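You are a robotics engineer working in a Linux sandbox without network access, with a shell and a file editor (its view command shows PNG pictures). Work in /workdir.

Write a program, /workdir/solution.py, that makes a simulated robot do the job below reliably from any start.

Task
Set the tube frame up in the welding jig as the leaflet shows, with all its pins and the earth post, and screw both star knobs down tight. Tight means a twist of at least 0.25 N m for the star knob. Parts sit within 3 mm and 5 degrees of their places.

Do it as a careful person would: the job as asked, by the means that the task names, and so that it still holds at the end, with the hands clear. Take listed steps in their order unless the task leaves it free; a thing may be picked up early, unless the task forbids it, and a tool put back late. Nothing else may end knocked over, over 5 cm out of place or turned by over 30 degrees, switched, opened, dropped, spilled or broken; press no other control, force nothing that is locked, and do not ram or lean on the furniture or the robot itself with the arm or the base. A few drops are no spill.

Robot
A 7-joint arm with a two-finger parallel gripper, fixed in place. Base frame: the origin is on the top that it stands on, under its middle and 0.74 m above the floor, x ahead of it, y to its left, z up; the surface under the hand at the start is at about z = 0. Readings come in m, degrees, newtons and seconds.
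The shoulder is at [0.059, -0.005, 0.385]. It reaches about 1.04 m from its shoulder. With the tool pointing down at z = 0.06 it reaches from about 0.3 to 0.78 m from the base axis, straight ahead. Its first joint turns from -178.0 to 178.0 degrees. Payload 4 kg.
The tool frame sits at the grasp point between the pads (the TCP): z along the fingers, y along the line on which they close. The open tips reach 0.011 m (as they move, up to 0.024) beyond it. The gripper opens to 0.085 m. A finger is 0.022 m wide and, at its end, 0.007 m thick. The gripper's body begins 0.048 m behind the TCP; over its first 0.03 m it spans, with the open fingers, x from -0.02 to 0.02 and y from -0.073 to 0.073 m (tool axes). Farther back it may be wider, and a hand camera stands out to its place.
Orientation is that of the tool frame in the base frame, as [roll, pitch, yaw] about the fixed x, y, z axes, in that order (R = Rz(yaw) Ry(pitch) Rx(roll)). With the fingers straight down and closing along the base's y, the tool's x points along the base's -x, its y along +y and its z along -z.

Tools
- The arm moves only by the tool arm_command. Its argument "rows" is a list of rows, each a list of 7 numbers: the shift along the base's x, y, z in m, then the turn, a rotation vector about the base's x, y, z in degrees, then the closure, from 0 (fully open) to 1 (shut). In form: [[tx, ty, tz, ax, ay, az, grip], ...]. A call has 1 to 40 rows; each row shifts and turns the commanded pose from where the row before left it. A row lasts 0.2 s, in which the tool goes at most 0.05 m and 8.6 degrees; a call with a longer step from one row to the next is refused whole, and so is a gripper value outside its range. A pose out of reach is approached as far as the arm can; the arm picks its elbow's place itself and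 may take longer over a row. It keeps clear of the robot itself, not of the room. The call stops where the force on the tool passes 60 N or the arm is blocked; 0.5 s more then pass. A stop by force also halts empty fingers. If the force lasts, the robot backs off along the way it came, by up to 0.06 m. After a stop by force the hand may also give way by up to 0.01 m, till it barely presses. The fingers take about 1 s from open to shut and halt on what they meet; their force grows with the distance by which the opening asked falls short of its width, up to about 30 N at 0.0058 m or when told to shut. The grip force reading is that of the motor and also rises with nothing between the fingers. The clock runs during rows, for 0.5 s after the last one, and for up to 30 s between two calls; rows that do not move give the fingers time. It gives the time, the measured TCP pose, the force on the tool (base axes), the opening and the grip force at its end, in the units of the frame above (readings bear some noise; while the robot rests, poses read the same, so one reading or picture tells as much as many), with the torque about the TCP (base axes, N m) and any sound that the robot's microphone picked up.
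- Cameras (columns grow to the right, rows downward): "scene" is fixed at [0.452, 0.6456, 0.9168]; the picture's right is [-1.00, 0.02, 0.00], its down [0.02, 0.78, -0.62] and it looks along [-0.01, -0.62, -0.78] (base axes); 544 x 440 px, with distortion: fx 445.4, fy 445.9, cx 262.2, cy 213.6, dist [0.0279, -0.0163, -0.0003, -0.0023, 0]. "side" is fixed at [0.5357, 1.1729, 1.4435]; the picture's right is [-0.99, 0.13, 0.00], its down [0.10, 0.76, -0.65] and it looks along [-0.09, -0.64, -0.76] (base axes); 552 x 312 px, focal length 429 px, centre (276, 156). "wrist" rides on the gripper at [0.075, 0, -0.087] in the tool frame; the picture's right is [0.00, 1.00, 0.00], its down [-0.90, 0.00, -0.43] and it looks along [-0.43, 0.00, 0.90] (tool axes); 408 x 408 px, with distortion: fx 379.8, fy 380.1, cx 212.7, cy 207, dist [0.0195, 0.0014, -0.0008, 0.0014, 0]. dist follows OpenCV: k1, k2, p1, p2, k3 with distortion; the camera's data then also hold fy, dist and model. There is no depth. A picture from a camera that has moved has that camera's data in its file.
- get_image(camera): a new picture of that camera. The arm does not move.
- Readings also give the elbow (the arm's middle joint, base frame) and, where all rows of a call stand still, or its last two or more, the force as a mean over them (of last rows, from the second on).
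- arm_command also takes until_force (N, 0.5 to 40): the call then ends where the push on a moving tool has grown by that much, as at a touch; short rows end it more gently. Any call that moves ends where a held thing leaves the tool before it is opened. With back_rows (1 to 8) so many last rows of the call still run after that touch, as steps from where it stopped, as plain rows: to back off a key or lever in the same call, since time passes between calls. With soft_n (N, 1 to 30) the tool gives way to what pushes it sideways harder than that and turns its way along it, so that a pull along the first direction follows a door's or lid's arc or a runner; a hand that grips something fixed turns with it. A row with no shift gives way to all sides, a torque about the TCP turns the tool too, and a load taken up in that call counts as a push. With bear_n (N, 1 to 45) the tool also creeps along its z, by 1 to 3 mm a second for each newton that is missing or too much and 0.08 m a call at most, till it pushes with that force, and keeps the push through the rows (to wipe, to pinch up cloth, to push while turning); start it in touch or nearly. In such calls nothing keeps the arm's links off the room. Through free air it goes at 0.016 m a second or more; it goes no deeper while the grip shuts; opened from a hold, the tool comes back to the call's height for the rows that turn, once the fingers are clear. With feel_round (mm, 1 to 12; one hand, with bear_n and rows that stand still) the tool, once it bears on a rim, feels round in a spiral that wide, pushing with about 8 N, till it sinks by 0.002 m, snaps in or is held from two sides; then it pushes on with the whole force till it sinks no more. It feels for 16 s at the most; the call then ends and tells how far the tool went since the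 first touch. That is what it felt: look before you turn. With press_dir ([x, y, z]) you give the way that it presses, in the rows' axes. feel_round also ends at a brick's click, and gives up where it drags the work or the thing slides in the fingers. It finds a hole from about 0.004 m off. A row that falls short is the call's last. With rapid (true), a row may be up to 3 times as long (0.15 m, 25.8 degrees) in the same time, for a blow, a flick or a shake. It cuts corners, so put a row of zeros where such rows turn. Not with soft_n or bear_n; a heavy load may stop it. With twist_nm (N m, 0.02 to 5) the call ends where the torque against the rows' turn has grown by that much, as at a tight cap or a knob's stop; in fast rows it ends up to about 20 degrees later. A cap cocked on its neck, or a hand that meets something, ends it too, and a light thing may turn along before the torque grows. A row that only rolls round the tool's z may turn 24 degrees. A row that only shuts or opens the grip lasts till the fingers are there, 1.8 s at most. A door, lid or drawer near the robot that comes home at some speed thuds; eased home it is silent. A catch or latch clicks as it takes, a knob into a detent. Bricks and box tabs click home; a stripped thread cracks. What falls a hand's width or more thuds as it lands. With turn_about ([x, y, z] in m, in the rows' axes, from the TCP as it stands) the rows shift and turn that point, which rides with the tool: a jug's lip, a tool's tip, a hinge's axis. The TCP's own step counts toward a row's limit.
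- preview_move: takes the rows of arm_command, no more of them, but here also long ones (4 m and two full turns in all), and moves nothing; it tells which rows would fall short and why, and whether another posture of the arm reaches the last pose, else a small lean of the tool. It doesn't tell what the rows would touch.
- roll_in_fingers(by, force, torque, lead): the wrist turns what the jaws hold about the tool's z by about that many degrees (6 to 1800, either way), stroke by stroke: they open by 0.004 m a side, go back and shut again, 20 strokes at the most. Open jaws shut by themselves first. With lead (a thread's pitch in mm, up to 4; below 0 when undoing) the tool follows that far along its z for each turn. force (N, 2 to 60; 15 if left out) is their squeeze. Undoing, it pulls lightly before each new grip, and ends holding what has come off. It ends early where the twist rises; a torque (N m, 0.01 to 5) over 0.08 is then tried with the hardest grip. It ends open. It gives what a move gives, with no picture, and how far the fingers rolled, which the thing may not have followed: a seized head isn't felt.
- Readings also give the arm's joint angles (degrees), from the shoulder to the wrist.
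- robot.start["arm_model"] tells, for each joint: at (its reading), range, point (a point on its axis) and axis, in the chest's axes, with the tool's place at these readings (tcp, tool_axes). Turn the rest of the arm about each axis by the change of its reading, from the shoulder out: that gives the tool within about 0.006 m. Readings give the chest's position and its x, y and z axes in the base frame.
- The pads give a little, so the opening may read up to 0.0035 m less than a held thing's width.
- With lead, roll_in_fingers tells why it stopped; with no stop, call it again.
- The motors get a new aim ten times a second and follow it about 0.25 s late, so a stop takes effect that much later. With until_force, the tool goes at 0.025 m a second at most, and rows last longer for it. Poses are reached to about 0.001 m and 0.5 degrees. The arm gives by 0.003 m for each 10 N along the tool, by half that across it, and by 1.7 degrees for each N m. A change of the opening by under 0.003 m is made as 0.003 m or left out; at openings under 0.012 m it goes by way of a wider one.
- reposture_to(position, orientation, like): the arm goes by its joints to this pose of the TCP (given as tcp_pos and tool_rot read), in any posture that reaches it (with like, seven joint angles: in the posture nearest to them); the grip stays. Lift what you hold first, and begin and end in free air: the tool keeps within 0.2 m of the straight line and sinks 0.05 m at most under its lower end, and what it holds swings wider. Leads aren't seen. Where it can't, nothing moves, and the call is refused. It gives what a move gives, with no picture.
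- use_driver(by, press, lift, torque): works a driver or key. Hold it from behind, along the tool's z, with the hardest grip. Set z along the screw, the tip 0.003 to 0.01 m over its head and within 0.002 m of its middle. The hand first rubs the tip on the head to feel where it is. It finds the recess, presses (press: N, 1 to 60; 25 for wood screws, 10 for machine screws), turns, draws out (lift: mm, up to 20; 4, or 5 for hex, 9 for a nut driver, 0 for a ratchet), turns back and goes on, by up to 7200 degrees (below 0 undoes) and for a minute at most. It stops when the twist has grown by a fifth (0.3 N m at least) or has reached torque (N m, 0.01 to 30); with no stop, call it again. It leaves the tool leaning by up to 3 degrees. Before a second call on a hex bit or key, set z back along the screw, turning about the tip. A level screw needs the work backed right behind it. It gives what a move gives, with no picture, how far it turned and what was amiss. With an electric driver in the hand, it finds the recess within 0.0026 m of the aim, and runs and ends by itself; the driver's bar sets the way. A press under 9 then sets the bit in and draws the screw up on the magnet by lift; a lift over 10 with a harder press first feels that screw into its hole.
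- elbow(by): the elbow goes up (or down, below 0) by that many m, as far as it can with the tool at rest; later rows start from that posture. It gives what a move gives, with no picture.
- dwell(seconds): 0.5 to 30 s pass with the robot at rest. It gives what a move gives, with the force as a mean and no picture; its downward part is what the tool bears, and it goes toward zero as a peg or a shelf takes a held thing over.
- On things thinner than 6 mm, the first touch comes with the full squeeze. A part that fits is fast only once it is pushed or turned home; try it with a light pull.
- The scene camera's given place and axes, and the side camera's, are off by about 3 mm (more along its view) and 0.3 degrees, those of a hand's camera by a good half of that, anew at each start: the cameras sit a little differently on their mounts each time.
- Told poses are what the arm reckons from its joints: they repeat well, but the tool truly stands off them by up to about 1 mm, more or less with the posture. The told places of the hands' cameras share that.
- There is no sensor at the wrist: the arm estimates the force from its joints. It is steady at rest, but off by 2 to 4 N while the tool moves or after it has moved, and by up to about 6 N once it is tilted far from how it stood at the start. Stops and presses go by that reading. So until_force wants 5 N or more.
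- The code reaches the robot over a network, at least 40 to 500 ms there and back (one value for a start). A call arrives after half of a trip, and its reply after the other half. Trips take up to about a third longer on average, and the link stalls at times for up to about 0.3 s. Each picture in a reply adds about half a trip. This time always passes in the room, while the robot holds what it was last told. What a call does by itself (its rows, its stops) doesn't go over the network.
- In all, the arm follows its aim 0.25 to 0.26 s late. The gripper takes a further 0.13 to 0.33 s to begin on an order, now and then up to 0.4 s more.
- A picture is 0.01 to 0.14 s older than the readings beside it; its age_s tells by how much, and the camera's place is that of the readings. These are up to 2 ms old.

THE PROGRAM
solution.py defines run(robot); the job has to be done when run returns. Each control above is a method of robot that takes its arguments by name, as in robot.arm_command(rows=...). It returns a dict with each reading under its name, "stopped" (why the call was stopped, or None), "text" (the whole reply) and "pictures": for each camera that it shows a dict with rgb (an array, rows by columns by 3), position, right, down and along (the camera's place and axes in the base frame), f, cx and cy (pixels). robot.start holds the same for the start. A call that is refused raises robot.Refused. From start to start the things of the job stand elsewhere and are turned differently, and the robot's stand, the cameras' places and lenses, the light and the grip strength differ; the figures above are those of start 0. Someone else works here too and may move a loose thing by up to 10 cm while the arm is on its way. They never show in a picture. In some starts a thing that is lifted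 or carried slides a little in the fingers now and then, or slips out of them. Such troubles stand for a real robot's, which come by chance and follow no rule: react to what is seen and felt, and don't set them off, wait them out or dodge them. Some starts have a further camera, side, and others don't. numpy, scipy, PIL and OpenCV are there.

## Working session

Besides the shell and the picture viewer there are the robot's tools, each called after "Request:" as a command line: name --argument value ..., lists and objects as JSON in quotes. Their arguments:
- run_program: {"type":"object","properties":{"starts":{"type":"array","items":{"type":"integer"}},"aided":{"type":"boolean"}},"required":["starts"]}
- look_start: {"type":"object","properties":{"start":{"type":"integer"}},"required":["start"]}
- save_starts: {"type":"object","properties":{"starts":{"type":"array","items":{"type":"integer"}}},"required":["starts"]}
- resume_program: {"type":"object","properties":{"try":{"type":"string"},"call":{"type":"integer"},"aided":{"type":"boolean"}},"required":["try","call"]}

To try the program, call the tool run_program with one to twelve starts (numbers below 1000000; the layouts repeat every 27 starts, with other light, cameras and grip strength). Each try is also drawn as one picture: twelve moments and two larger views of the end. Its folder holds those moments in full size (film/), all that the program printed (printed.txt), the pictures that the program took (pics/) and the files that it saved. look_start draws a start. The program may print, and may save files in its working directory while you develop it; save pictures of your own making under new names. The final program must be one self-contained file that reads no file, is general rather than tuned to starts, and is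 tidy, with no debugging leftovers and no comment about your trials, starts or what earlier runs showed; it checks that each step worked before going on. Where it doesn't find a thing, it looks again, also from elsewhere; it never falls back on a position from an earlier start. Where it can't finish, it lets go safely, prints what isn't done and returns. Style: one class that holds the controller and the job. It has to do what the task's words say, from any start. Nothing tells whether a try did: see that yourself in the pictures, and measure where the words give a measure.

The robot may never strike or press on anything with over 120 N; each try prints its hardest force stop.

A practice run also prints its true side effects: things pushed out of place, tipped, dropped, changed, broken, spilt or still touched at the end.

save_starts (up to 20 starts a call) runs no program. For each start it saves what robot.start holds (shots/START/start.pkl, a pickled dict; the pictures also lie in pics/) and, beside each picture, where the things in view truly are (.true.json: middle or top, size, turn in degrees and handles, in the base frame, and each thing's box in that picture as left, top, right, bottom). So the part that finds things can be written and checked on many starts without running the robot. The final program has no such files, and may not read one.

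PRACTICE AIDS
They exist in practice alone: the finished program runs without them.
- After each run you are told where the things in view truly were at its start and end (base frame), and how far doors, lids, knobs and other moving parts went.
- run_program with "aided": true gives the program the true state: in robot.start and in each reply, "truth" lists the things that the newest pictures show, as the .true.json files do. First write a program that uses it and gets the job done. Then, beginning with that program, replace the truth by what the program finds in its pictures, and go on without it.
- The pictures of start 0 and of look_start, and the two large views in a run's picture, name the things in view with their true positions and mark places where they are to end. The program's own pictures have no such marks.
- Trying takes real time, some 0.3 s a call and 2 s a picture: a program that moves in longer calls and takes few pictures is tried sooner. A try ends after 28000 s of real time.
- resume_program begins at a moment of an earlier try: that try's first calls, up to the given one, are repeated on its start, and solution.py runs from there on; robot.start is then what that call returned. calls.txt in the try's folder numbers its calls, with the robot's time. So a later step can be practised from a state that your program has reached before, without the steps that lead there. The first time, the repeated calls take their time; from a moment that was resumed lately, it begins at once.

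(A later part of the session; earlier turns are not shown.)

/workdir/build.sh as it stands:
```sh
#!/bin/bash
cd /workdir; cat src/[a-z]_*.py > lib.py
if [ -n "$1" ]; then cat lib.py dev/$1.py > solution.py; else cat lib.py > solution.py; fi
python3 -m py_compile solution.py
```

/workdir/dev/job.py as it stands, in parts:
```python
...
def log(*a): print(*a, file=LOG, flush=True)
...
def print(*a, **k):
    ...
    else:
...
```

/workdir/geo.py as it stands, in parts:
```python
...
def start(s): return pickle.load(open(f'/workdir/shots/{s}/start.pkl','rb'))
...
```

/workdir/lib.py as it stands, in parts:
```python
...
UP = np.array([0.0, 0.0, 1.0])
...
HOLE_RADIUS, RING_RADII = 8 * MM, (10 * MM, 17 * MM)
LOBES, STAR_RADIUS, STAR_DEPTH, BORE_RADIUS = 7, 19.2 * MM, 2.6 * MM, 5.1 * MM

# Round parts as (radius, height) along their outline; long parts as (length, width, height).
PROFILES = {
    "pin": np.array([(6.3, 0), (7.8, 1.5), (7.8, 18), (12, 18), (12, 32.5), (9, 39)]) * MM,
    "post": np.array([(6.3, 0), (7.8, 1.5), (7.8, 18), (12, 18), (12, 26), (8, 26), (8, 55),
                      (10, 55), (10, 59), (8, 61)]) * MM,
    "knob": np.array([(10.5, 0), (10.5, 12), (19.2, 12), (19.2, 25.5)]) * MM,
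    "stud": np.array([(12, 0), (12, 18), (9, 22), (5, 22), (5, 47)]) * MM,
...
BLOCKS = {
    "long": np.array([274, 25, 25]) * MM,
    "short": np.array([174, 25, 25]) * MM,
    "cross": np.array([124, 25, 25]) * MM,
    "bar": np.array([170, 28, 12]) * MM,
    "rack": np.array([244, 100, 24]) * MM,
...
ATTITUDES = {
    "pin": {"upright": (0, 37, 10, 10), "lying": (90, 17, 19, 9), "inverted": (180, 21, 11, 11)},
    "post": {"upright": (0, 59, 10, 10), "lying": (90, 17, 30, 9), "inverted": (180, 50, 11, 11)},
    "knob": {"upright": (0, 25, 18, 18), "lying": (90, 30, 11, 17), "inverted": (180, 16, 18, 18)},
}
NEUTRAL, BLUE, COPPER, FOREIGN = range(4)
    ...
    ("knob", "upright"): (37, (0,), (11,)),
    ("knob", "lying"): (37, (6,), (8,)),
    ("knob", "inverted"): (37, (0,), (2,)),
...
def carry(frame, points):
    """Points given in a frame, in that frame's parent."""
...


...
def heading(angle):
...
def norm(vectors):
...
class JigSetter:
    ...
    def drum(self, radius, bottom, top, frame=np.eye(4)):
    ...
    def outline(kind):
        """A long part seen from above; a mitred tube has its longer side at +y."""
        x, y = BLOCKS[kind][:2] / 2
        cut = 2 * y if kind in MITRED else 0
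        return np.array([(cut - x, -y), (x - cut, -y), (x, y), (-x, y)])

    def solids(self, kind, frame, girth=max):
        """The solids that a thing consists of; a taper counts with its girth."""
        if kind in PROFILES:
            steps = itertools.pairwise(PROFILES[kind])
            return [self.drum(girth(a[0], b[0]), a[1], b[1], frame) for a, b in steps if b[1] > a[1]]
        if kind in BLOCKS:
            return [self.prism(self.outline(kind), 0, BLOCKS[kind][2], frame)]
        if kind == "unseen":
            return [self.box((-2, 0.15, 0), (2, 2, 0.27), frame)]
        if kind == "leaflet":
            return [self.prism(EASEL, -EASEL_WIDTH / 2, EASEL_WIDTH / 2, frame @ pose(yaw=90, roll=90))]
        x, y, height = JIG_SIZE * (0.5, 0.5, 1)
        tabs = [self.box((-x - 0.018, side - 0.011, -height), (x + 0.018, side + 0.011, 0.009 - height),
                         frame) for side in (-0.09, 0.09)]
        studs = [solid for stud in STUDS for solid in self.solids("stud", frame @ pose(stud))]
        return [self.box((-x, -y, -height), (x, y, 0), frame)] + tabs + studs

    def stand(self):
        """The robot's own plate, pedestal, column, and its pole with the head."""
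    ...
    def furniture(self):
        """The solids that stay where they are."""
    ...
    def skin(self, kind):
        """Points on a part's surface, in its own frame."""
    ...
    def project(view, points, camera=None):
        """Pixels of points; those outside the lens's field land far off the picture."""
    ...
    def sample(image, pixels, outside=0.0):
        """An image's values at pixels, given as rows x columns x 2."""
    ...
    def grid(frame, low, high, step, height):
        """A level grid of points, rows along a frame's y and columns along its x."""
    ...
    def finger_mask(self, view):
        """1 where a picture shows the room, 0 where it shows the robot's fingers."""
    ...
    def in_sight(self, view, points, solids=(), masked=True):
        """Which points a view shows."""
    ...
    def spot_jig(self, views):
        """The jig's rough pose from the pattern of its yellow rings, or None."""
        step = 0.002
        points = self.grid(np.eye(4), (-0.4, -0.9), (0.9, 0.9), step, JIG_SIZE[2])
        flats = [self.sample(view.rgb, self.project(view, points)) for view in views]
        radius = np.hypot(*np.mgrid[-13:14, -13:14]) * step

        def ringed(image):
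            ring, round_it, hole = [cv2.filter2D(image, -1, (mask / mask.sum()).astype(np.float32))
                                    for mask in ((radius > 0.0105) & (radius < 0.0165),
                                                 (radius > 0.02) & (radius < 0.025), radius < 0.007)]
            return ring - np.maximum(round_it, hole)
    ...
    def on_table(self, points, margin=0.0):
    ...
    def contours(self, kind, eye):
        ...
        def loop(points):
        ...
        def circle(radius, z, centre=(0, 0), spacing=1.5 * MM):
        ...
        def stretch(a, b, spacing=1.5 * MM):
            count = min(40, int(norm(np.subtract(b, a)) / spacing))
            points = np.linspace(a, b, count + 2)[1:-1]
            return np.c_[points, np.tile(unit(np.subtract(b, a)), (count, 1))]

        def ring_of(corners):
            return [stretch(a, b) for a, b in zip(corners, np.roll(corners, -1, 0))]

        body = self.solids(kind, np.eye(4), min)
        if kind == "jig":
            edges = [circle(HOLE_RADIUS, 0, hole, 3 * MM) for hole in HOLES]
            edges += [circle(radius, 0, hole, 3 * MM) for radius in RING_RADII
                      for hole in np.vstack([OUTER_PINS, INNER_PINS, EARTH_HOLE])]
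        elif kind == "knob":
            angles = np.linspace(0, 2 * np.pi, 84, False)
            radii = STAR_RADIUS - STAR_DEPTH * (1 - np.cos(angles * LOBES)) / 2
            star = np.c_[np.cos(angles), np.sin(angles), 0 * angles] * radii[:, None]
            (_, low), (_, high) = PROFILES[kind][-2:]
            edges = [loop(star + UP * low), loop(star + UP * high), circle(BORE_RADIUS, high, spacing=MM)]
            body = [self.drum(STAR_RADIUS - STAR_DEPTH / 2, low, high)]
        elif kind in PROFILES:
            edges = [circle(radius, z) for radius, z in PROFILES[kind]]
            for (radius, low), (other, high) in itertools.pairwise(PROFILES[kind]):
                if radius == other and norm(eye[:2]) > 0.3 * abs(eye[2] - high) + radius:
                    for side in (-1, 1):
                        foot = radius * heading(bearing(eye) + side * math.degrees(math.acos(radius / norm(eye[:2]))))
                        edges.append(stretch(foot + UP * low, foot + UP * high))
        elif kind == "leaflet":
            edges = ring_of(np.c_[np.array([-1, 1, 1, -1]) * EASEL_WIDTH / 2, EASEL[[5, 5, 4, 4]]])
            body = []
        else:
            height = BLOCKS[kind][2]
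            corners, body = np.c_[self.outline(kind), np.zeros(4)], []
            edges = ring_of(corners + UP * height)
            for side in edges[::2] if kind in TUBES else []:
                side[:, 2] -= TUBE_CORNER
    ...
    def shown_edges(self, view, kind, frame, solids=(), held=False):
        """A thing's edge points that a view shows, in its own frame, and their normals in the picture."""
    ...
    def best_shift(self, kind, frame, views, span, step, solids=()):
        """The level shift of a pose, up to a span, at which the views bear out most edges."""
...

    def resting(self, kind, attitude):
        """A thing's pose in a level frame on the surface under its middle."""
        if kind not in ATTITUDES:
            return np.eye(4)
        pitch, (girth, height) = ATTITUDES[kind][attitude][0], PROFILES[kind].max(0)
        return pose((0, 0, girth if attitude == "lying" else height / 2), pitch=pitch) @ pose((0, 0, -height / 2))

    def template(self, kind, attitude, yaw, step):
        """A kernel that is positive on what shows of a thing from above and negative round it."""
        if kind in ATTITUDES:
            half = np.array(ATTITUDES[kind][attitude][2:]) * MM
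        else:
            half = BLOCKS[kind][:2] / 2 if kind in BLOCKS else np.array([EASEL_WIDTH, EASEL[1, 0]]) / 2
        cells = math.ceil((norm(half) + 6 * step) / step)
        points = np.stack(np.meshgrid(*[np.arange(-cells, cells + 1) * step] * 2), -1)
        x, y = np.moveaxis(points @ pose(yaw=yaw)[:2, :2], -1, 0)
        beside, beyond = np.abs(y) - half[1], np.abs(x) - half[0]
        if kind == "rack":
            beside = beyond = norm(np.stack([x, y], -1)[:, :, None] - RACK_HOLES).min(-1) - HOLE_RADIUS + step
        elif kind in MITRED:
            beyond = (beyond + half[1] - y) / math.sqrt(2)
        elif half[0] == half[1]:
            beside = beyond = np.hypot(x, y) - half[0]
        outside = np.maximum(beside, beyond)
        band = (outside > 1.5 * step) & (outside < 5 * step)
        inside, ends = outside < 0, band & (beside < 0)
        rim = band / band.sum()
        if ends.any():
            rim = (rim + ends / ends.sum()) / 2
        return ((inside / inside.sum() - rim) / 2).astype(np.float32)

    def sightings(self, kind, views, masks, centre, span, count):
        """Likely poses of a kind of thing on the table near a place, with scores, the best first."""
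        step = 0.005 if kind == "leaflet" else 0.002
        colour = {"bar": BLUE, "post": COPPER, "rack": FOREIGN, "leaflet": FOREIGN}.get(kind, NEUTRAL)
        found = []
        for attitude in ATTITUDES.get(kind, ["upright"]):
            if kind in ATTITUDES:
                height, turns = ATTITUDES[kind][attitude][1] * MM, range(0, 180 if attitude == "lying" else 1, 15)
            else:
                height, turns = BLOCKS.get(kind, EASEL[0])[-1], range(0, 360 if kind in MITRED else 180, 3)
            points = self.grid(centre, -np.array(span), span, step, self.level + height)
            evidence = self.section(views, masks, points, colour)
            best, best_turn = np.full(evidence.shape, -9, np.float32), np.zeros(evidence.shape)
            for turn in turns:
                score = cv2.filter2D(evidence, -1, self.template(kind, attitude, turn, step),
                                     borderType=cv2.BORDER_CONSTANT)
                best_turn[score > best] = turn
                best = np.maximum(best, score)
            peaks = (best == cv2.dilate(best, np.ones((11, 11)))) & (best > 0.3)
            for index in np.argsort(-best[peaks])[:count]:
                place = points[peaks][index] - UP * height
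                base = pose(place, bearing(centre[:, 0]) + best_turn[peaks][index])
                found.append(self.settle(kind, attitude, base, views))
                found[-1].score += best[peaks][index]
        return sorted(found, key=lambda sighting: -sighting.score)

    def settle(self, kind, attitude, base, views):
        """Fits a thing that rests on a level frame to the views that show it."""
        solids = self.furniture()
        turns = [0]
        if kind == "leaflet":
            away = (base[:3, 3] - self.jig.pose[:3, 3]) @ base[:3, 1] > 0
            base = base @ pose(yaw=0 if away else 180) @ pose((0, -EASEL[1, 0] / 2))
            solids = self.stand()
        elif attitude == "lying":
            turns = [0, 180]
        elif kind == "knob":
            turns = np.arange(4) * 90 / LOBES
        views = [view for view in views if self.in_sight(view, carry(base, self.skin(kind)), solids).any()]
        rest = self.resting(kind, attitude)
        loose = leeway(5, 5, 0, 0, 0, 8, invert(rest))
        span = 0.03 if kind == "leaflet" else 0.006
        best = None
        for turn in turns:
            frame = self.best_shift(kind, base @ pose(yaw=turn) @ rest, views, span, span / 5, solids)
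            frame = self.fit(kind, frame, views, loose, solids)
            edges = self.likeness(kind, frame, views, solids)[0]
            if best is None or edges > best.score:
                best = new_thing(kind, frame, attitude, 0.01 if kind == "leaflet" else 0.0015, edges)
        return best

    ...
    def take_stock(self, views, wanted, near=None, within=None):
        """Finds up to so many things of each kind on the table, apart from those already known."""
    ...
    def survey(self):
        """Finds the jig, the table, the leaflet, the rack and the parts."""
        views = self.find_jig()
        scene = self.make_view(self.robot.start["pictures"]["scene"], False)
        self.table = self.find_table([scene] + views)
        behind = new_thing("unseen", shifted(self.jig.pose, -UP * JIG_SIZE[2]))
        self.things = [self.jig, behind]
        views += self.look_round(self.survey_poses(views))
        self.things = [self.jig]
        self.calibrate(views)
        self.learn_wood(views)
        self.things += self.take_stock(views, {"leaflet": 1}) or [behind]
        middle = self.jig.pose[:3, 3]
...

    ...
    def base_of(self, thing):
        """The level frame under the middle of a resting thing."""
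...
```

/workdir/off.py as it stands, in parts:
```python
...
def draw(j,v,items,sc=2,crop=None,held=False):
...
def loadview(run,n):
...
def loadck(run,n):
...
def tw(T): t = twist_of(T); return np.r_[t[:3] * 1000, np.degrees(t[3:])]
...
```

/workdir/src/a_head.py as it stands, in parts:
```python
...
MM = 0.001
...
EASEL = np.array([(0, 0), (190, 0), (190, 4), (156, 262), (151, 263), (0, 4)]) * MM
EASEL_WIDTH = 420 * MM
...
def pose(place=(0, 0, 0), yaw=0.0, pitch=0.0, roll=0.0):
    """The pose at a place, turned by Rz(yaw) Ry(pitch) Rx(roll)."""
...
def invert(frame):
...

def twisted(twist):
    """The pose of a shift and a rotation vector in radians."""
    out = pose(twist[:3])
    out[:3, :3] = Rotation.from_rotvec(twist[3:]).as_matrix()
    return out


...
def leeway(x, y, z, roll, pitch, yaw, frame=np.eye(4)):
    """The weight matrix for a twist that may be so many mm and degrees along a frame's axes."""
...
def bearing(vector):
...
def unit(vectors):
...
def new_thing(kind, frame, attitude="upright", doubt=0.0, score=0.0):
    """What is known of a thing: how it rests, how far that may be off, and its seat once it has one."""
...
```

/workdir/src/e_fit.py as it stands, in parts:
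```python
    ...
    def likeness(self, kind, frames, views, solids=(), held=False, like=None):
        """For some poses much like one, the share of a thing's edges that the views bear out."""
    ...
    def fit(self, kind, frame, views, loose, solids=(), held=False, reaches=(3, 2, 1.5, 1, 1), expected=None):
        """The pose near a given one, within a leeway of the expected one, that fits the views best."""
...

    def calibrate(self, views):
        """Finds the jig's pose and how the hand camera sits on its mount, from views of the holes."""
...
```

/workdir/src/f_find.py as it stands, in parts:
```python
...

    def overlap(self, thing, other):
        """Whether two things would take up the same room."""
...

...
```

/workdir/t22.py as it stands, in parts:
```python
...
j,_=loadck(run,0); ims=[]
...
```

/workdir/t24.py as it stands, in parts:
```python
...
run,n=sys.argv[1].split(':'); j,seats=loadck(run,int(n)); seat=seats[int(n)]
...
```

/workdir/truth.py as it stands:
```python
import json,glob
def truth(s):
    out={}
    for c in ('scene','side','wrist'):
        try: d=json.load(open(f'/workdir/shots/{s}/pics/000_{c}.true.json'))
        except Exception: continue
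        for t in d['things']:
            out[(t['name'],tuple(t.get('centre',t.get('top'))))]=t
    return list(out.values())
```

View /workdir/v/a.png

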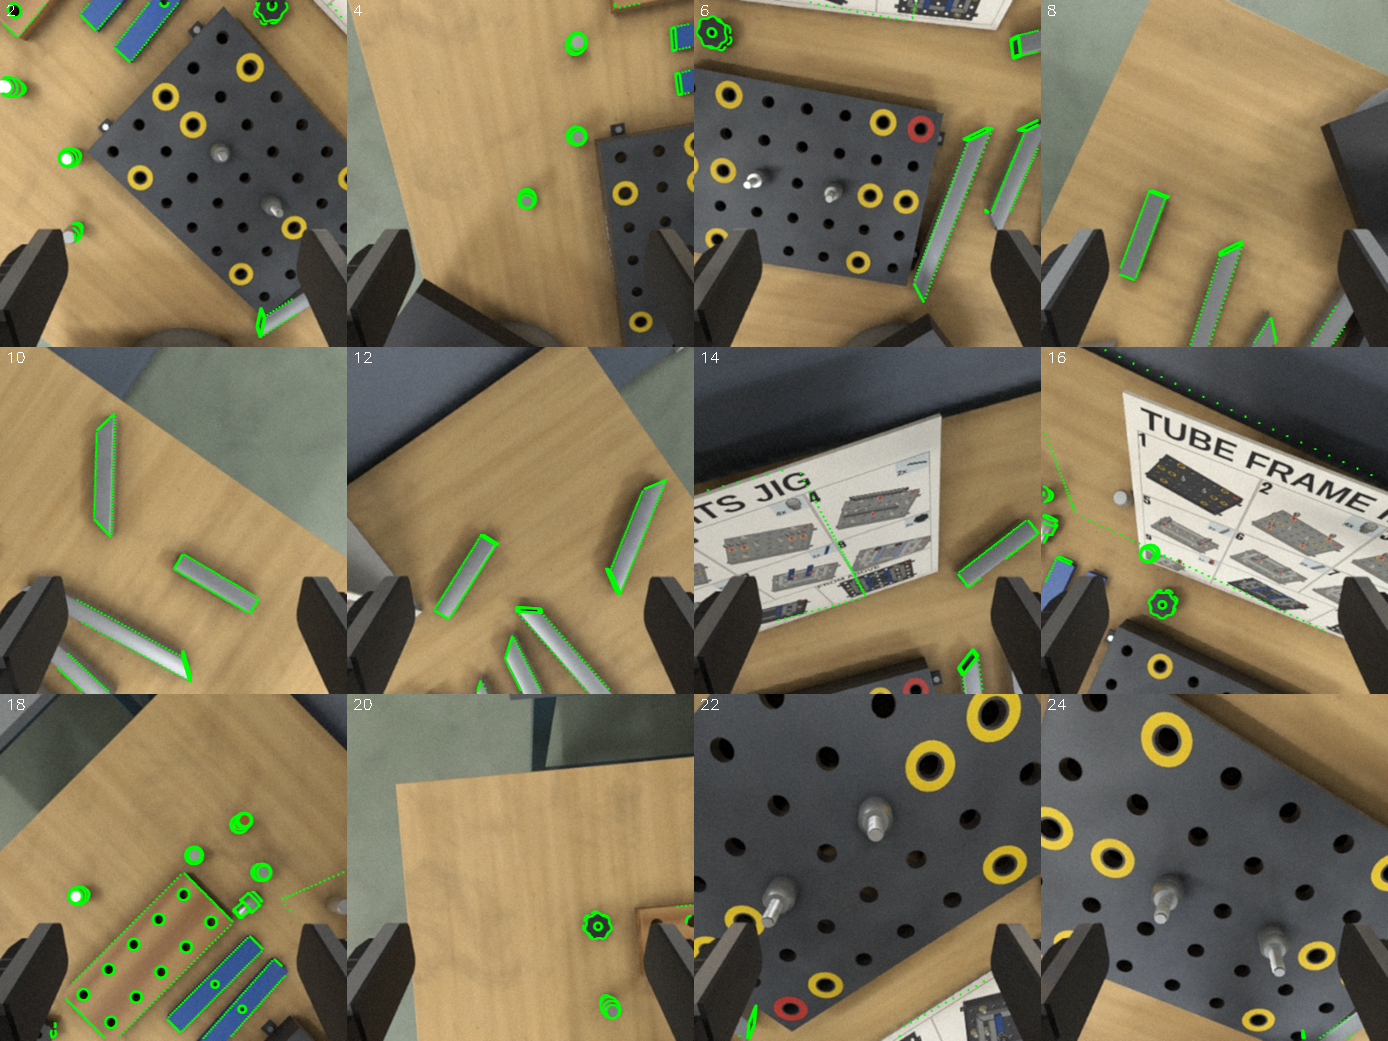

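```bash
cd /workdir
python3 - <<'E'
import re
def sub(f,a,b,n=1):
    s=open(f).read(); assert a in s,(f,a); open(f,'w').write(s.replace(a,b) if n==0 else s.replace(a,b,n))
sub('src/a_head.py','''def twisted(twist):
    """The pose of a shift and a rotation vector in radians."""
    out = pose(twist[:3])
    out[:3, :3] = Rotation.from_rotvec(twist[3:]).as_matrix()
    return out
''','''def twisted(twists):
    """The pose, or poses, of a shift and a rotation vector in radians."""
    rows = np.reshape(twists, (-1, 6))
    out = np.tile(np.eye(4), (len(rows), 1, 1))
    out[:, :3, :3], out[:, :3, 3] = Rotation.from_rotvec(rows[:, 3:]).as_matrix(), rows[:, :3]
    return out.reshape(*np.shape(twists)[:-1], 4, 4)
''')
sub('src/e_fit.py','''    def calibrate(self, views):''','''    def agreement(self, frames, points, views, images):
        """For some poses, the mean of the views' images over a thing's points, summed over the views."""
        moved = np.einsum("fij,pj->fpi", frames[:, :3, :3], points) + frames[:, None, :3, 3]
        return sum(self.sample(image, self.project(view, moved)).mean(1) for view, image in zip(views, images))

    def climb(self, merit, frames, spread, keep=12):
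        """Poses, the best first, found by scattering ever more closely round those of most merit."""
        spread = np.r_[np.multiply(spread[:3], MM), np.radians(spread[3:])]
        for scale in 0.65 ** np.arange(8):
            twists = self.dice.normal(size=(keep, 40, 6)) * spread * scale
            twists[:, 0] = 0
            frames = (frames[np.argsort(-merit(frames))[:keep], None] @ twisted(twists)).reshape(-1, 4, 4)
        return frames[np.argsort(-merit(frames))]

    def calibrate(self, views):''')
sub('src/f_find.py','''    def overlap(self, thing, other):''','''    def find_leaflet(self, views):
        """The leaflet's easel, by the white margin of its board, or None."""
        def margin(inset):
            foot, top = EASEL[[5, 4]] + np.outer((inset, -inset), unit(EASEL[4] - EASEL[5]))
            corners = np.c_[np.array([-1, 1, 1, -1]) * (EASEL_WIDTH / 2 - inset), [foot, foot, top, top]]
            return np.vstack([np.linspace(a, b, 8, False) for a, b in zip(corners, np.roll(corners, -1, 0))])

        wood = self.wood[2] * math.exp(self.wood[0])
        papers = [np.float32((view.rgb[..., 2] / wood - 1.2).clip(0, 0.5) * 2 * view.open) for view in views]
        cells = self.grid(self.jig.pose, (-0.9, -0.7), (0.9, 0.7), 0.03, self.level).reshape(-1, 3)
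        frames = np.array([pose(cell, bearing(cell - self.shoulder) - 90 + turn)
                           for cell in cells[self.on_table(cells)] for turn in range(-45, 46, 15)])
        for width in (0.03, 0.008):
            def merit(trials):
                return (self.agreement(trials, margin(width), views, papers)
                        - self.agreement(trials, margin(-width), views, papers))

            frames = self.climb(merit, frames, np.array([1, 1, 0, 0, 0, 0.25]) * width / MM)
        frame = self.fit("leaflet", frames[0], views, leeway(5, 5, 0, 0, 0, 2), self.stand())
        edges = self.likeness("leaflet", frame, views, self.stand())[0]
        return new_thing("leaflet", frame, doubt=0.005, score=edges) if edges > 0.3 else None

    def overlap(self, thing, other):''')
E
./build.sh; cat > t27.py <<'E'
from off import *
import sys,glob,time
from truth import truth
ims=[]
for d in sorted(glob.glob('runs/022_*')):
    run=d[5:]; j,_=loadck(run,0); L=open(d+'/log.txt').read(); n0=int(L.split('=== SEAT 0')[1].split('call')[1].split()[0])
    V=[loadview(run,n) for n in sorted(int(f[-7:-4]) for f in glob.glob(f'runs/{run}/view*.pkl')) if n<=n0][:-3]
    for v in V: v.camera=v.tool@j.mount; v.open=j.finger_mask(v)
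    old=[t for t in j.things if t.kind=='leaflet'][0]; t0=time.time()
    t=j.find_leaflet(V)
    tr=[x for x in truth(int(run.split('start')[1])%27) if 'leaf' in x['name']]
    print(run,'%.1fs'%(time.time()-t0),None if t is None else (tw(invert(old.pose)@t.pose).round(1),round(t.score,2),round(j.likeness('leaflet',old.pose,V,j.stand())[0],2),tw(invert(j.jig.pose)@t.pose).round(0)),tr[:1])
E
python3 t27.py
```

```text
022_start0 0.9s (array([ 0.4, -0.7, -2.5,  0. ,  0. ,  0.2]), np.float64(0.84), np.float64(0.82), array([ 30., 200., -40.,   0.,   0.,   4.])) []
022_start1 0.8s (array([ 4.8, -8.8,  2.1,  0. ,  0. ,  3.1]), np.float64(0.82), np.float64(0.39), array([-16., 204., -40.,   0.,   0.,   3.])) []
022_start11 0.7s (array([-19.2,  -1.1,  -0.7,   0. ,  -0. ,  -2.3]), np.float64(0.58), np.float64(0.4), array([ 79., 214., -40.,   0.,   0.,  -3.])) []
022_start12 0.8s (array([-1. , -1.3, -2.4,  0. ,  0. , -0.3]), np.float64(0.82), np.float64(0.8), array([ 44., 218., -40.,   0.,  -0.,   5.])) []
022_start13 0.8s (array([-0.1, -0.3,  1.2, -0. , -0. , -0. ]), np.float64(0.84), np.float64(0.82), array([ 11., 230., -40.,  -0.,   0.,  -1.])) []
022_start16 0.7s (array([112.7,  -5.4,  -2.4,  -0. ,   0. ,   3.9]), np.float64(0.8), np.float64(0.32), array([ 16., 227., -40.,   0.,   0.,   4.])) []
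022_start17 0.8s (array([-0.2, -0.1, -2. ,  0. , -0. ,  0.1]), np.float64(0.85), np.float64(0.84), array([-29., 221., -40.,  -0.,  -0.,   4.])) []
022_start25 0.7s (array([ 4. , -4.3,  1.2,  0. ,  0. ,  2.9]), np.float64(0.79), np.float64(0.47), array([ -3., 233., -40.,  -0.,   0.,   3.])) []
022_start5 0.8s (array([-0.5,  1. , -2.7, -0. ,  0. , -0.6]), np.float64(0.76), np.float64(0.79), array([-11., 216., -40.,  -0.,  -0.,  -0.])) []
022_start6 0.7s (array([ 0.6, -3.8, -0.5,  0. , -0. , -0.6]), np.float64(0.77), np.float64(0.69), array([-13., 235., -40.,  -0.,   0.,   3.])) []
022_start7 0.8s (array([ 1.8, -2. ,  0.5,  0. ,  0. ,  0.6]), np.float64(0.79), np.float64(0.55), array([-13., 241., -40.,  -0.,   0.,  -2.])) []
022_start9 0.7s (array([ 1.5, -7. ,  0.3,  0. ,  0. ,  1.3]), np.float64(0.82), np.float64(0.51), array([-28., 235., -40.,   0.,   0.,  -1.])) []
```

```bash
cd /workdir && cat > t28.py <<'E'
from off import *
import sys,glob,time
run=sys.argv[1]; d='runs/'+run; j,_=loadck(run,0); L=open(d+'/log.txt').read(); n0=int(L.split('=== SEAT 0')[1].split('call')[1].split()[0])
V=[loadview(run,n) for n in sorted(int(f[-7:-4]) for f in glob.glob(f'runs/{run}/view*.pkl')) if n<=n0][:-3]
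for v in V: v.camera=v.tool@j.mount; v.open=j.finger_mask(v)
t=j.find_leaflet(V); print(t.score, tw(invert(j.jig.pose)@t.pose))
V=sorted(V,key=lambda v:-len(j.shown_edges(v,'leaflet',t.pose)[0]))[:3]
cv2.imwrite('v/a.png',np.hstack([draw(j,v,[('leaflet',t.pose)],1.13) for v in V]))
E
python3 t28.py 022_start11
```

```text
0.5771870396142166 [ 78.6871 213.7559 -40.       0.       0.      -2.5707]
```

View /workdir/v/a.png

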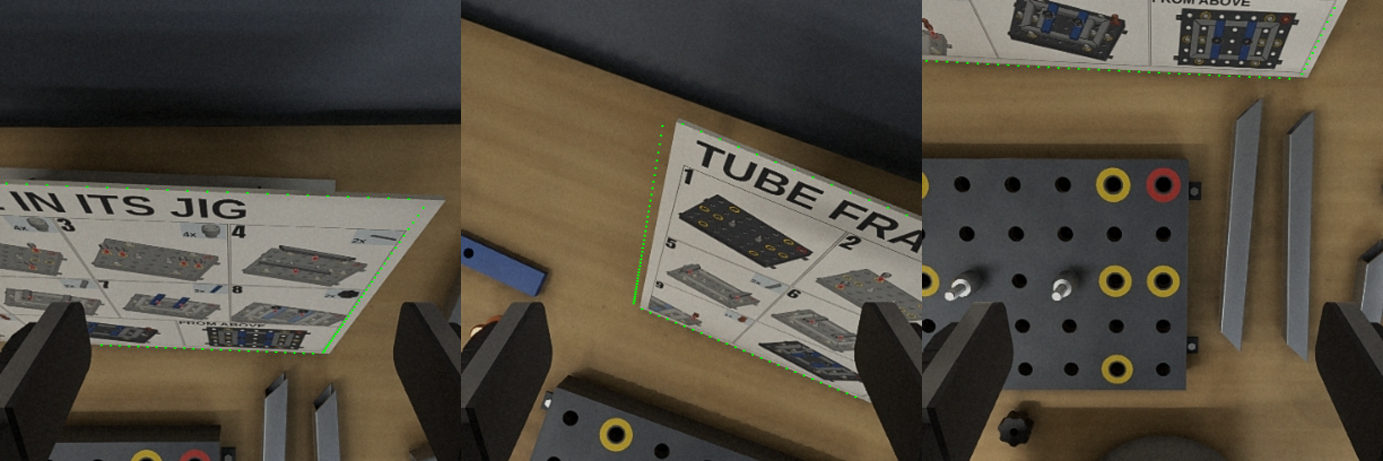

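```bash
cd /workdir && cat > ed.py <<'E'
def sub(f,a,b,n=1):
    f='/workdir/src/'+f+'.py' if '/' not in f else f
    s=open(f).read(); assert a in s,(f,a); open(f,'w').write(s.replace(a,b) if n==0 else s.replace(a,b,n))
def meth(f,name,new):
    """replace a method (with decorators) by new text ('' deletes)"""
    import re
    f='/workdir/src/'+f+'.py'; s=open(f).read()
    m=re.search(r'(    @staticmethod\n)?    def %s\(.*?(?=\n    (?:def |@|# ----)|\Z)'%name,s,re.S); assert m,name
    s=s[:m.start()]+(new.strip('\n')+'\n' if new else '')+s[m.end()+(0 if new else 1):]; open(f,'w').write(s)
E
python3 - <<'E'
from ed import *
sub('f_find','for width in (0.03, 0.008):','for width, spread in ((0.03, 30), (0.014, 12), (0.004, 8)):')
sub('f_find','np.array([1, 1, 0, 0, 0, 0.25]) * width / MM)','(spread, spread, 0, 0, 0, spread / 4))')
sub('f_find','''self.things += self.take_stock(views, {"leaflet": 1}) or [behind]''','''self.things.append(self.find_leaflet(views) or behind)''')
sub('f_find','''BLOCKS[kind][:2] / 2 if kind in BLOCKS else np.array([EASEL_WIDTH, EASEL[1, 0]]) / 2''','''BLOCKS[kind][:2] / 2''')
sub('f_find','''        step = 0.005 if kind == "leaflet" else 0.002
''','''        step = 0.002
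''')
sub('f_find',''', "leaflet": FOREIGN}''','}')
sub('f_find','BLOCKS.get(kind, EASEL[0])[-1]','BLOCKS[kind][2]')
meth('f_find','settle','''
    def settle(self, kind, attitude, base, views):
        """Fits a thing that rests on a level frame to the views that show it."""
        solids = self.furniture()
        turns = [0, 180] if attitude == "lying" else np.arange(4) * 90 / LOBES if kind == "knob" else [0]
        views = [view for view in views if self.in_sight(view, carry(base, self.skin(kind)), solids).any()]
        rest = self.resting(kind, attitude)
        loose = leeway(5, 5, 0, 0, 0, 8, invert(rest))
        best = None
        for turn in turns:
            frame = self.best_shift(kind, base @ pose(yaw=turn) @ rest, views, 0.006, 0.0012, solids)
            frame = self.fit(kind, frame, views, loose, solids)
            edges = self.likeness(kind, frame, views, solids)[0]
            if best is None or edges > best.score:
                best = new_thing(kind, frame, attitude, 0.0015, edges)
        return best
''')
meth('f_find','resting','''
    def resting(self, kind, attitude):
        """A thing's pose in a level frame on the surface under its middle."""
        if kind not in ATTITUDES:
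            return np.eye(4)
        pitch, (girth, height) = ATTITUDES[kind][attitude][0], PROFILES[kind].max(0)
        girth = STAR_STAND if kind == "knob" else girth
        return pose((0, 0, girth if attitude == "lying" else height / 2), pitch=pitch) @ pose((0, 0, -height / 2))
''')
sub('a_head','''LOBES, STAR_RADIUS, STAR_DEPTH, BORE_RADIUS = 7, 19.2 * MM, 2.6 * MM, 5.1 * MM
''','''LOBES, BORE_RADIUS = 7, 5.1 * MM
STAR_RADIUS, STAR_DEPTH, STAR_STAND = 19.2 * MM, 2.6 * MM, 17.6 * MM
''')
sub('a_head','"lying": (90, 30, 11, 17)','"lying": (-90, 27, 11, 17)')
sub('a_head','("knob", "lying"): (37, (6,), (8,))','("knob", "lying"): (37, (-6,), (6,))')
sub('e_fit','''            (_, low), (_, high) = PROFILES[kind][-2:]
            edges = [loop(star + UP * low), loop(star + UP * high), circle(BORE_RADIUS, high, spacing=MM)]
            body = [self.drum(STAR_RADIUS - STAR_DEPTH / 2, low, high)]
''','''            (hub, _), (_, low), _, (_, high) = PROFILES[kind]
            edges = [loop(star + UP * low), loop(star + UP * high), circle(hub, 0), circle(hub, low)]
            edges += [circle(BORE_RADIUS, z, spacing=MM) for z in (0, high)] + flanks(hub, 0, low)
            if norm(eye[:2]) > 0.3 * abs(eye[2] - high) + STAR_RADIUS:
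                across = np.cross(unit(star - eye * (1, 1, 0)), eye)[:, 2]
                edges += [stretch(tip + UP * low, tip + UP * high) for tip in star[[across.argmin(), across.argmax()]]]
            body = [self.drum(hub, 0, low), self.drum(STAR_RADIUS - STAR_DEPTH / 2, low, high)]
''')
sub('e_fit','''                if radius == other and norm(eye[:2]) > 0.3 * abs(eye[2] - high) + radius:
                    for side in (-1, 1):
                        foot = radius * heading(bearing(eye) + side * math.degrees(math.acos(radius / norm(eye[:2]))))
                        edges.append(stretch(foot + UP * low, foot + UP * high))
''','''                edges += flanks(radius, low, high) if radius == other else []
''')
sub('e_fit','''        body = self.solids(kind, np.eye(4), min)
''','''        def flanks(radius, low, high):
            if norm(eye[:2]) < 0.3 * abs(eye[2] - high) + radius:
                return []
            feet = [radius * heading(bearing(eye) + side * math.degrees(math.acos(radius / norm(eye[:2]))))
                    for side in (-1, 1)]
            return [stretch(foot + UP * low, foot + UP * high) for foot in feet]

        body = self.solids(kind, np.eye(4), min)
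''')
E
./build.sh; python3 t27.py | cut -c1-170 | sed 's/np.float64//g;s/array//g'; cat > t29.py <<'E'
from off import *
run='022_start1'; j,_=loadck(run,17); ims=[]
j.things=[t for t in j.things if not (t.kind=='knob' and t.seat is None)]
V={n:loadview(run,n) for n in (673,678,683,688,692,697,699,703)}
t=j.take_stock([V[697],V[699]],{'knob':1},np.array([0.02,0.49,0]),0.06)[0]; print(t.attitude,t.score,tw(j.base_of(t)))
f=j.fit('knob',t.pose,list(V.values()),leeway(5,5,5,5,5,10)); print('6dof',tw(invert(j.base_of(t))@f@invert(t.pose)@j.base_of(t)))
for n,v in V.items():
    u=j.settle('knob','lying',j.base_of(t),[v]); s=j.take_stock([v],{'knob':1},np.array([0.02,0.49,0]),0.06)
    print(n,round(u.score,2),tw(invert(t.pose)@u.pose).round(1),[(x.attitude,round(x.score,2),round(j.likeness('knob',x.pose,[v])[0],2)) for x in s])
    p=t.pose[:3,3]; r=0.045*380/norm(v.camera[:3,3]-p); ims.append(cv2.resize(draw(j,v,[('knob',u.pose)],150/r,(p,r)),(300,300)))
cv2.imwrite('v/a.png',np.vstack([np.hstack(ims[i:i+4]) for i in range(0,len(ims),4)]))
E
python3 t29.py
```

```text
022_start0 1.0s (([ 0.3, -0.6, -2.5,  0. ,  0. ,  0.2]), (0.84), (0.82), ([ 30., 200., -40.,   0.,  -0.,   4.])) []
022_start1 0.9s (([ 4.8, -8.7,  2.1,  0. ,  0. ,  3.1]), (0.82), (0.39), ([-16., 204., -40.,   0.,   0.,   3.])) []
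022_start11 0.8s (([-11.8,  -1.4,  -0.7,   0. ,  -0. ,  -2.3]), (0.78), (0.4), ([ 86., 213., -40.,   0.,   0.,  -3.])) []
022_start12 1.1s (([-1.1, -1.2, -2.4,  0. ,  0. , -0.3]), (0.83), (0.8), ([ 44., 218., -40.,   0.,  -0.,   5.])) []
022_start13 1.0s (([-0.1, -0.3,  1.2, -0. , -0. , -0. ]), (0.84), (0.82), ([ 11., 230., -40.,  -0.,   0.,  -1.])) []
022_start16 0.8s (([112.7,  -5.4,  -2.4,  -0. ,   0. ,   3.9]), (0.8), (0.32), ([ 16., 227., -40.,   0.,   0.,   4.])) []
022_start17 1.0s (([-0.1, -0. , -2. ,  0. , -0. ,  0.1]), (0.85), (0.84), ([-29., 221., -40.,  -0.,  -0.,   4.])) []
022_start25 0.9s (([ 4.1, -4.3,  1.2,  0. ,  0. ,  2.9]), (0.79), (0.47), ([ -3., 233., -40.,  -0.,   0.,   3.])) []
022_start5 0.9s (([ 0. , -0.3, -2.7, -0. , -0. , -0.1]), (0.84), (0.79), ([-10., 215., -40.,  -0.,  -0.,   0.])) []
022_start6 0.8s (([ 0.6, -3.8, -0.5,  0. , -0. , -0.6]), (0.77), (0.69), ([-13., 235., -40.,  -0.,   0.,   3.])) []
022_start7 0.9s (([ 2.8, -1.9,  0.5,  0. ,  0. ,  0.6]), (0.76), (0.55), ([-12., 241., -40.,  -0.,   0.,  -2.])) []
022_start9 0.8s (([ 0.1, -7. ,  0.3,  0. ,  0. ,  1.3]), (0.81), (0.51), ([-30., 235., -40.,  -0.,   0.,  -1.])) []
lying 1.3194495000647788 [ 21.9398 478.5858   0.8156  -0.       0.      94.0443]
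6dof [-0.0078 -3.1121  0.3666 -9.6834 -0.0426  0.5848]
673 0.31 [ 0.  -1.1  0.8  0.3 -0.   0. ] [('upright', np.float64(1.29), np.float64(0.36))]
678 0.41 [-0.  -0.7  0.2 -0.  -0.   0. ] [('lying', np.float64(1.22), np.float64(0.4))]
683 0.42 [ 0.  -0.4  0.2  0.4  0.   0. ] [('lying', np.float64(1.15), np.float64(0.38))]
688 0.4 [-0.   0.9 -0.4 -0.1  0.   0. ] [('lying', np.float64(1.05), np.float64(0.27))]
692 0.37 [ 0.   0.   0.   1.3 -0.   0. ] [('upright', np.float64(1.22), np.float64(0.34))]
697 0.57 [ 0.   0.2  0.1  0.6  0.  -0. ] [('lying', np.float64(1.36), np.float64(0.58))]
699 0.47 [ 0.   0.1  0.1 -1.8  0.   0. ] [('lying', np.float64(1.18), np.float64(0.38))]
703 0.3 [ 0.  -1.3 -0.1 -0.1 -0.   0. ] [('upright', np.float64(1.29), np.float64(0.36))]
```

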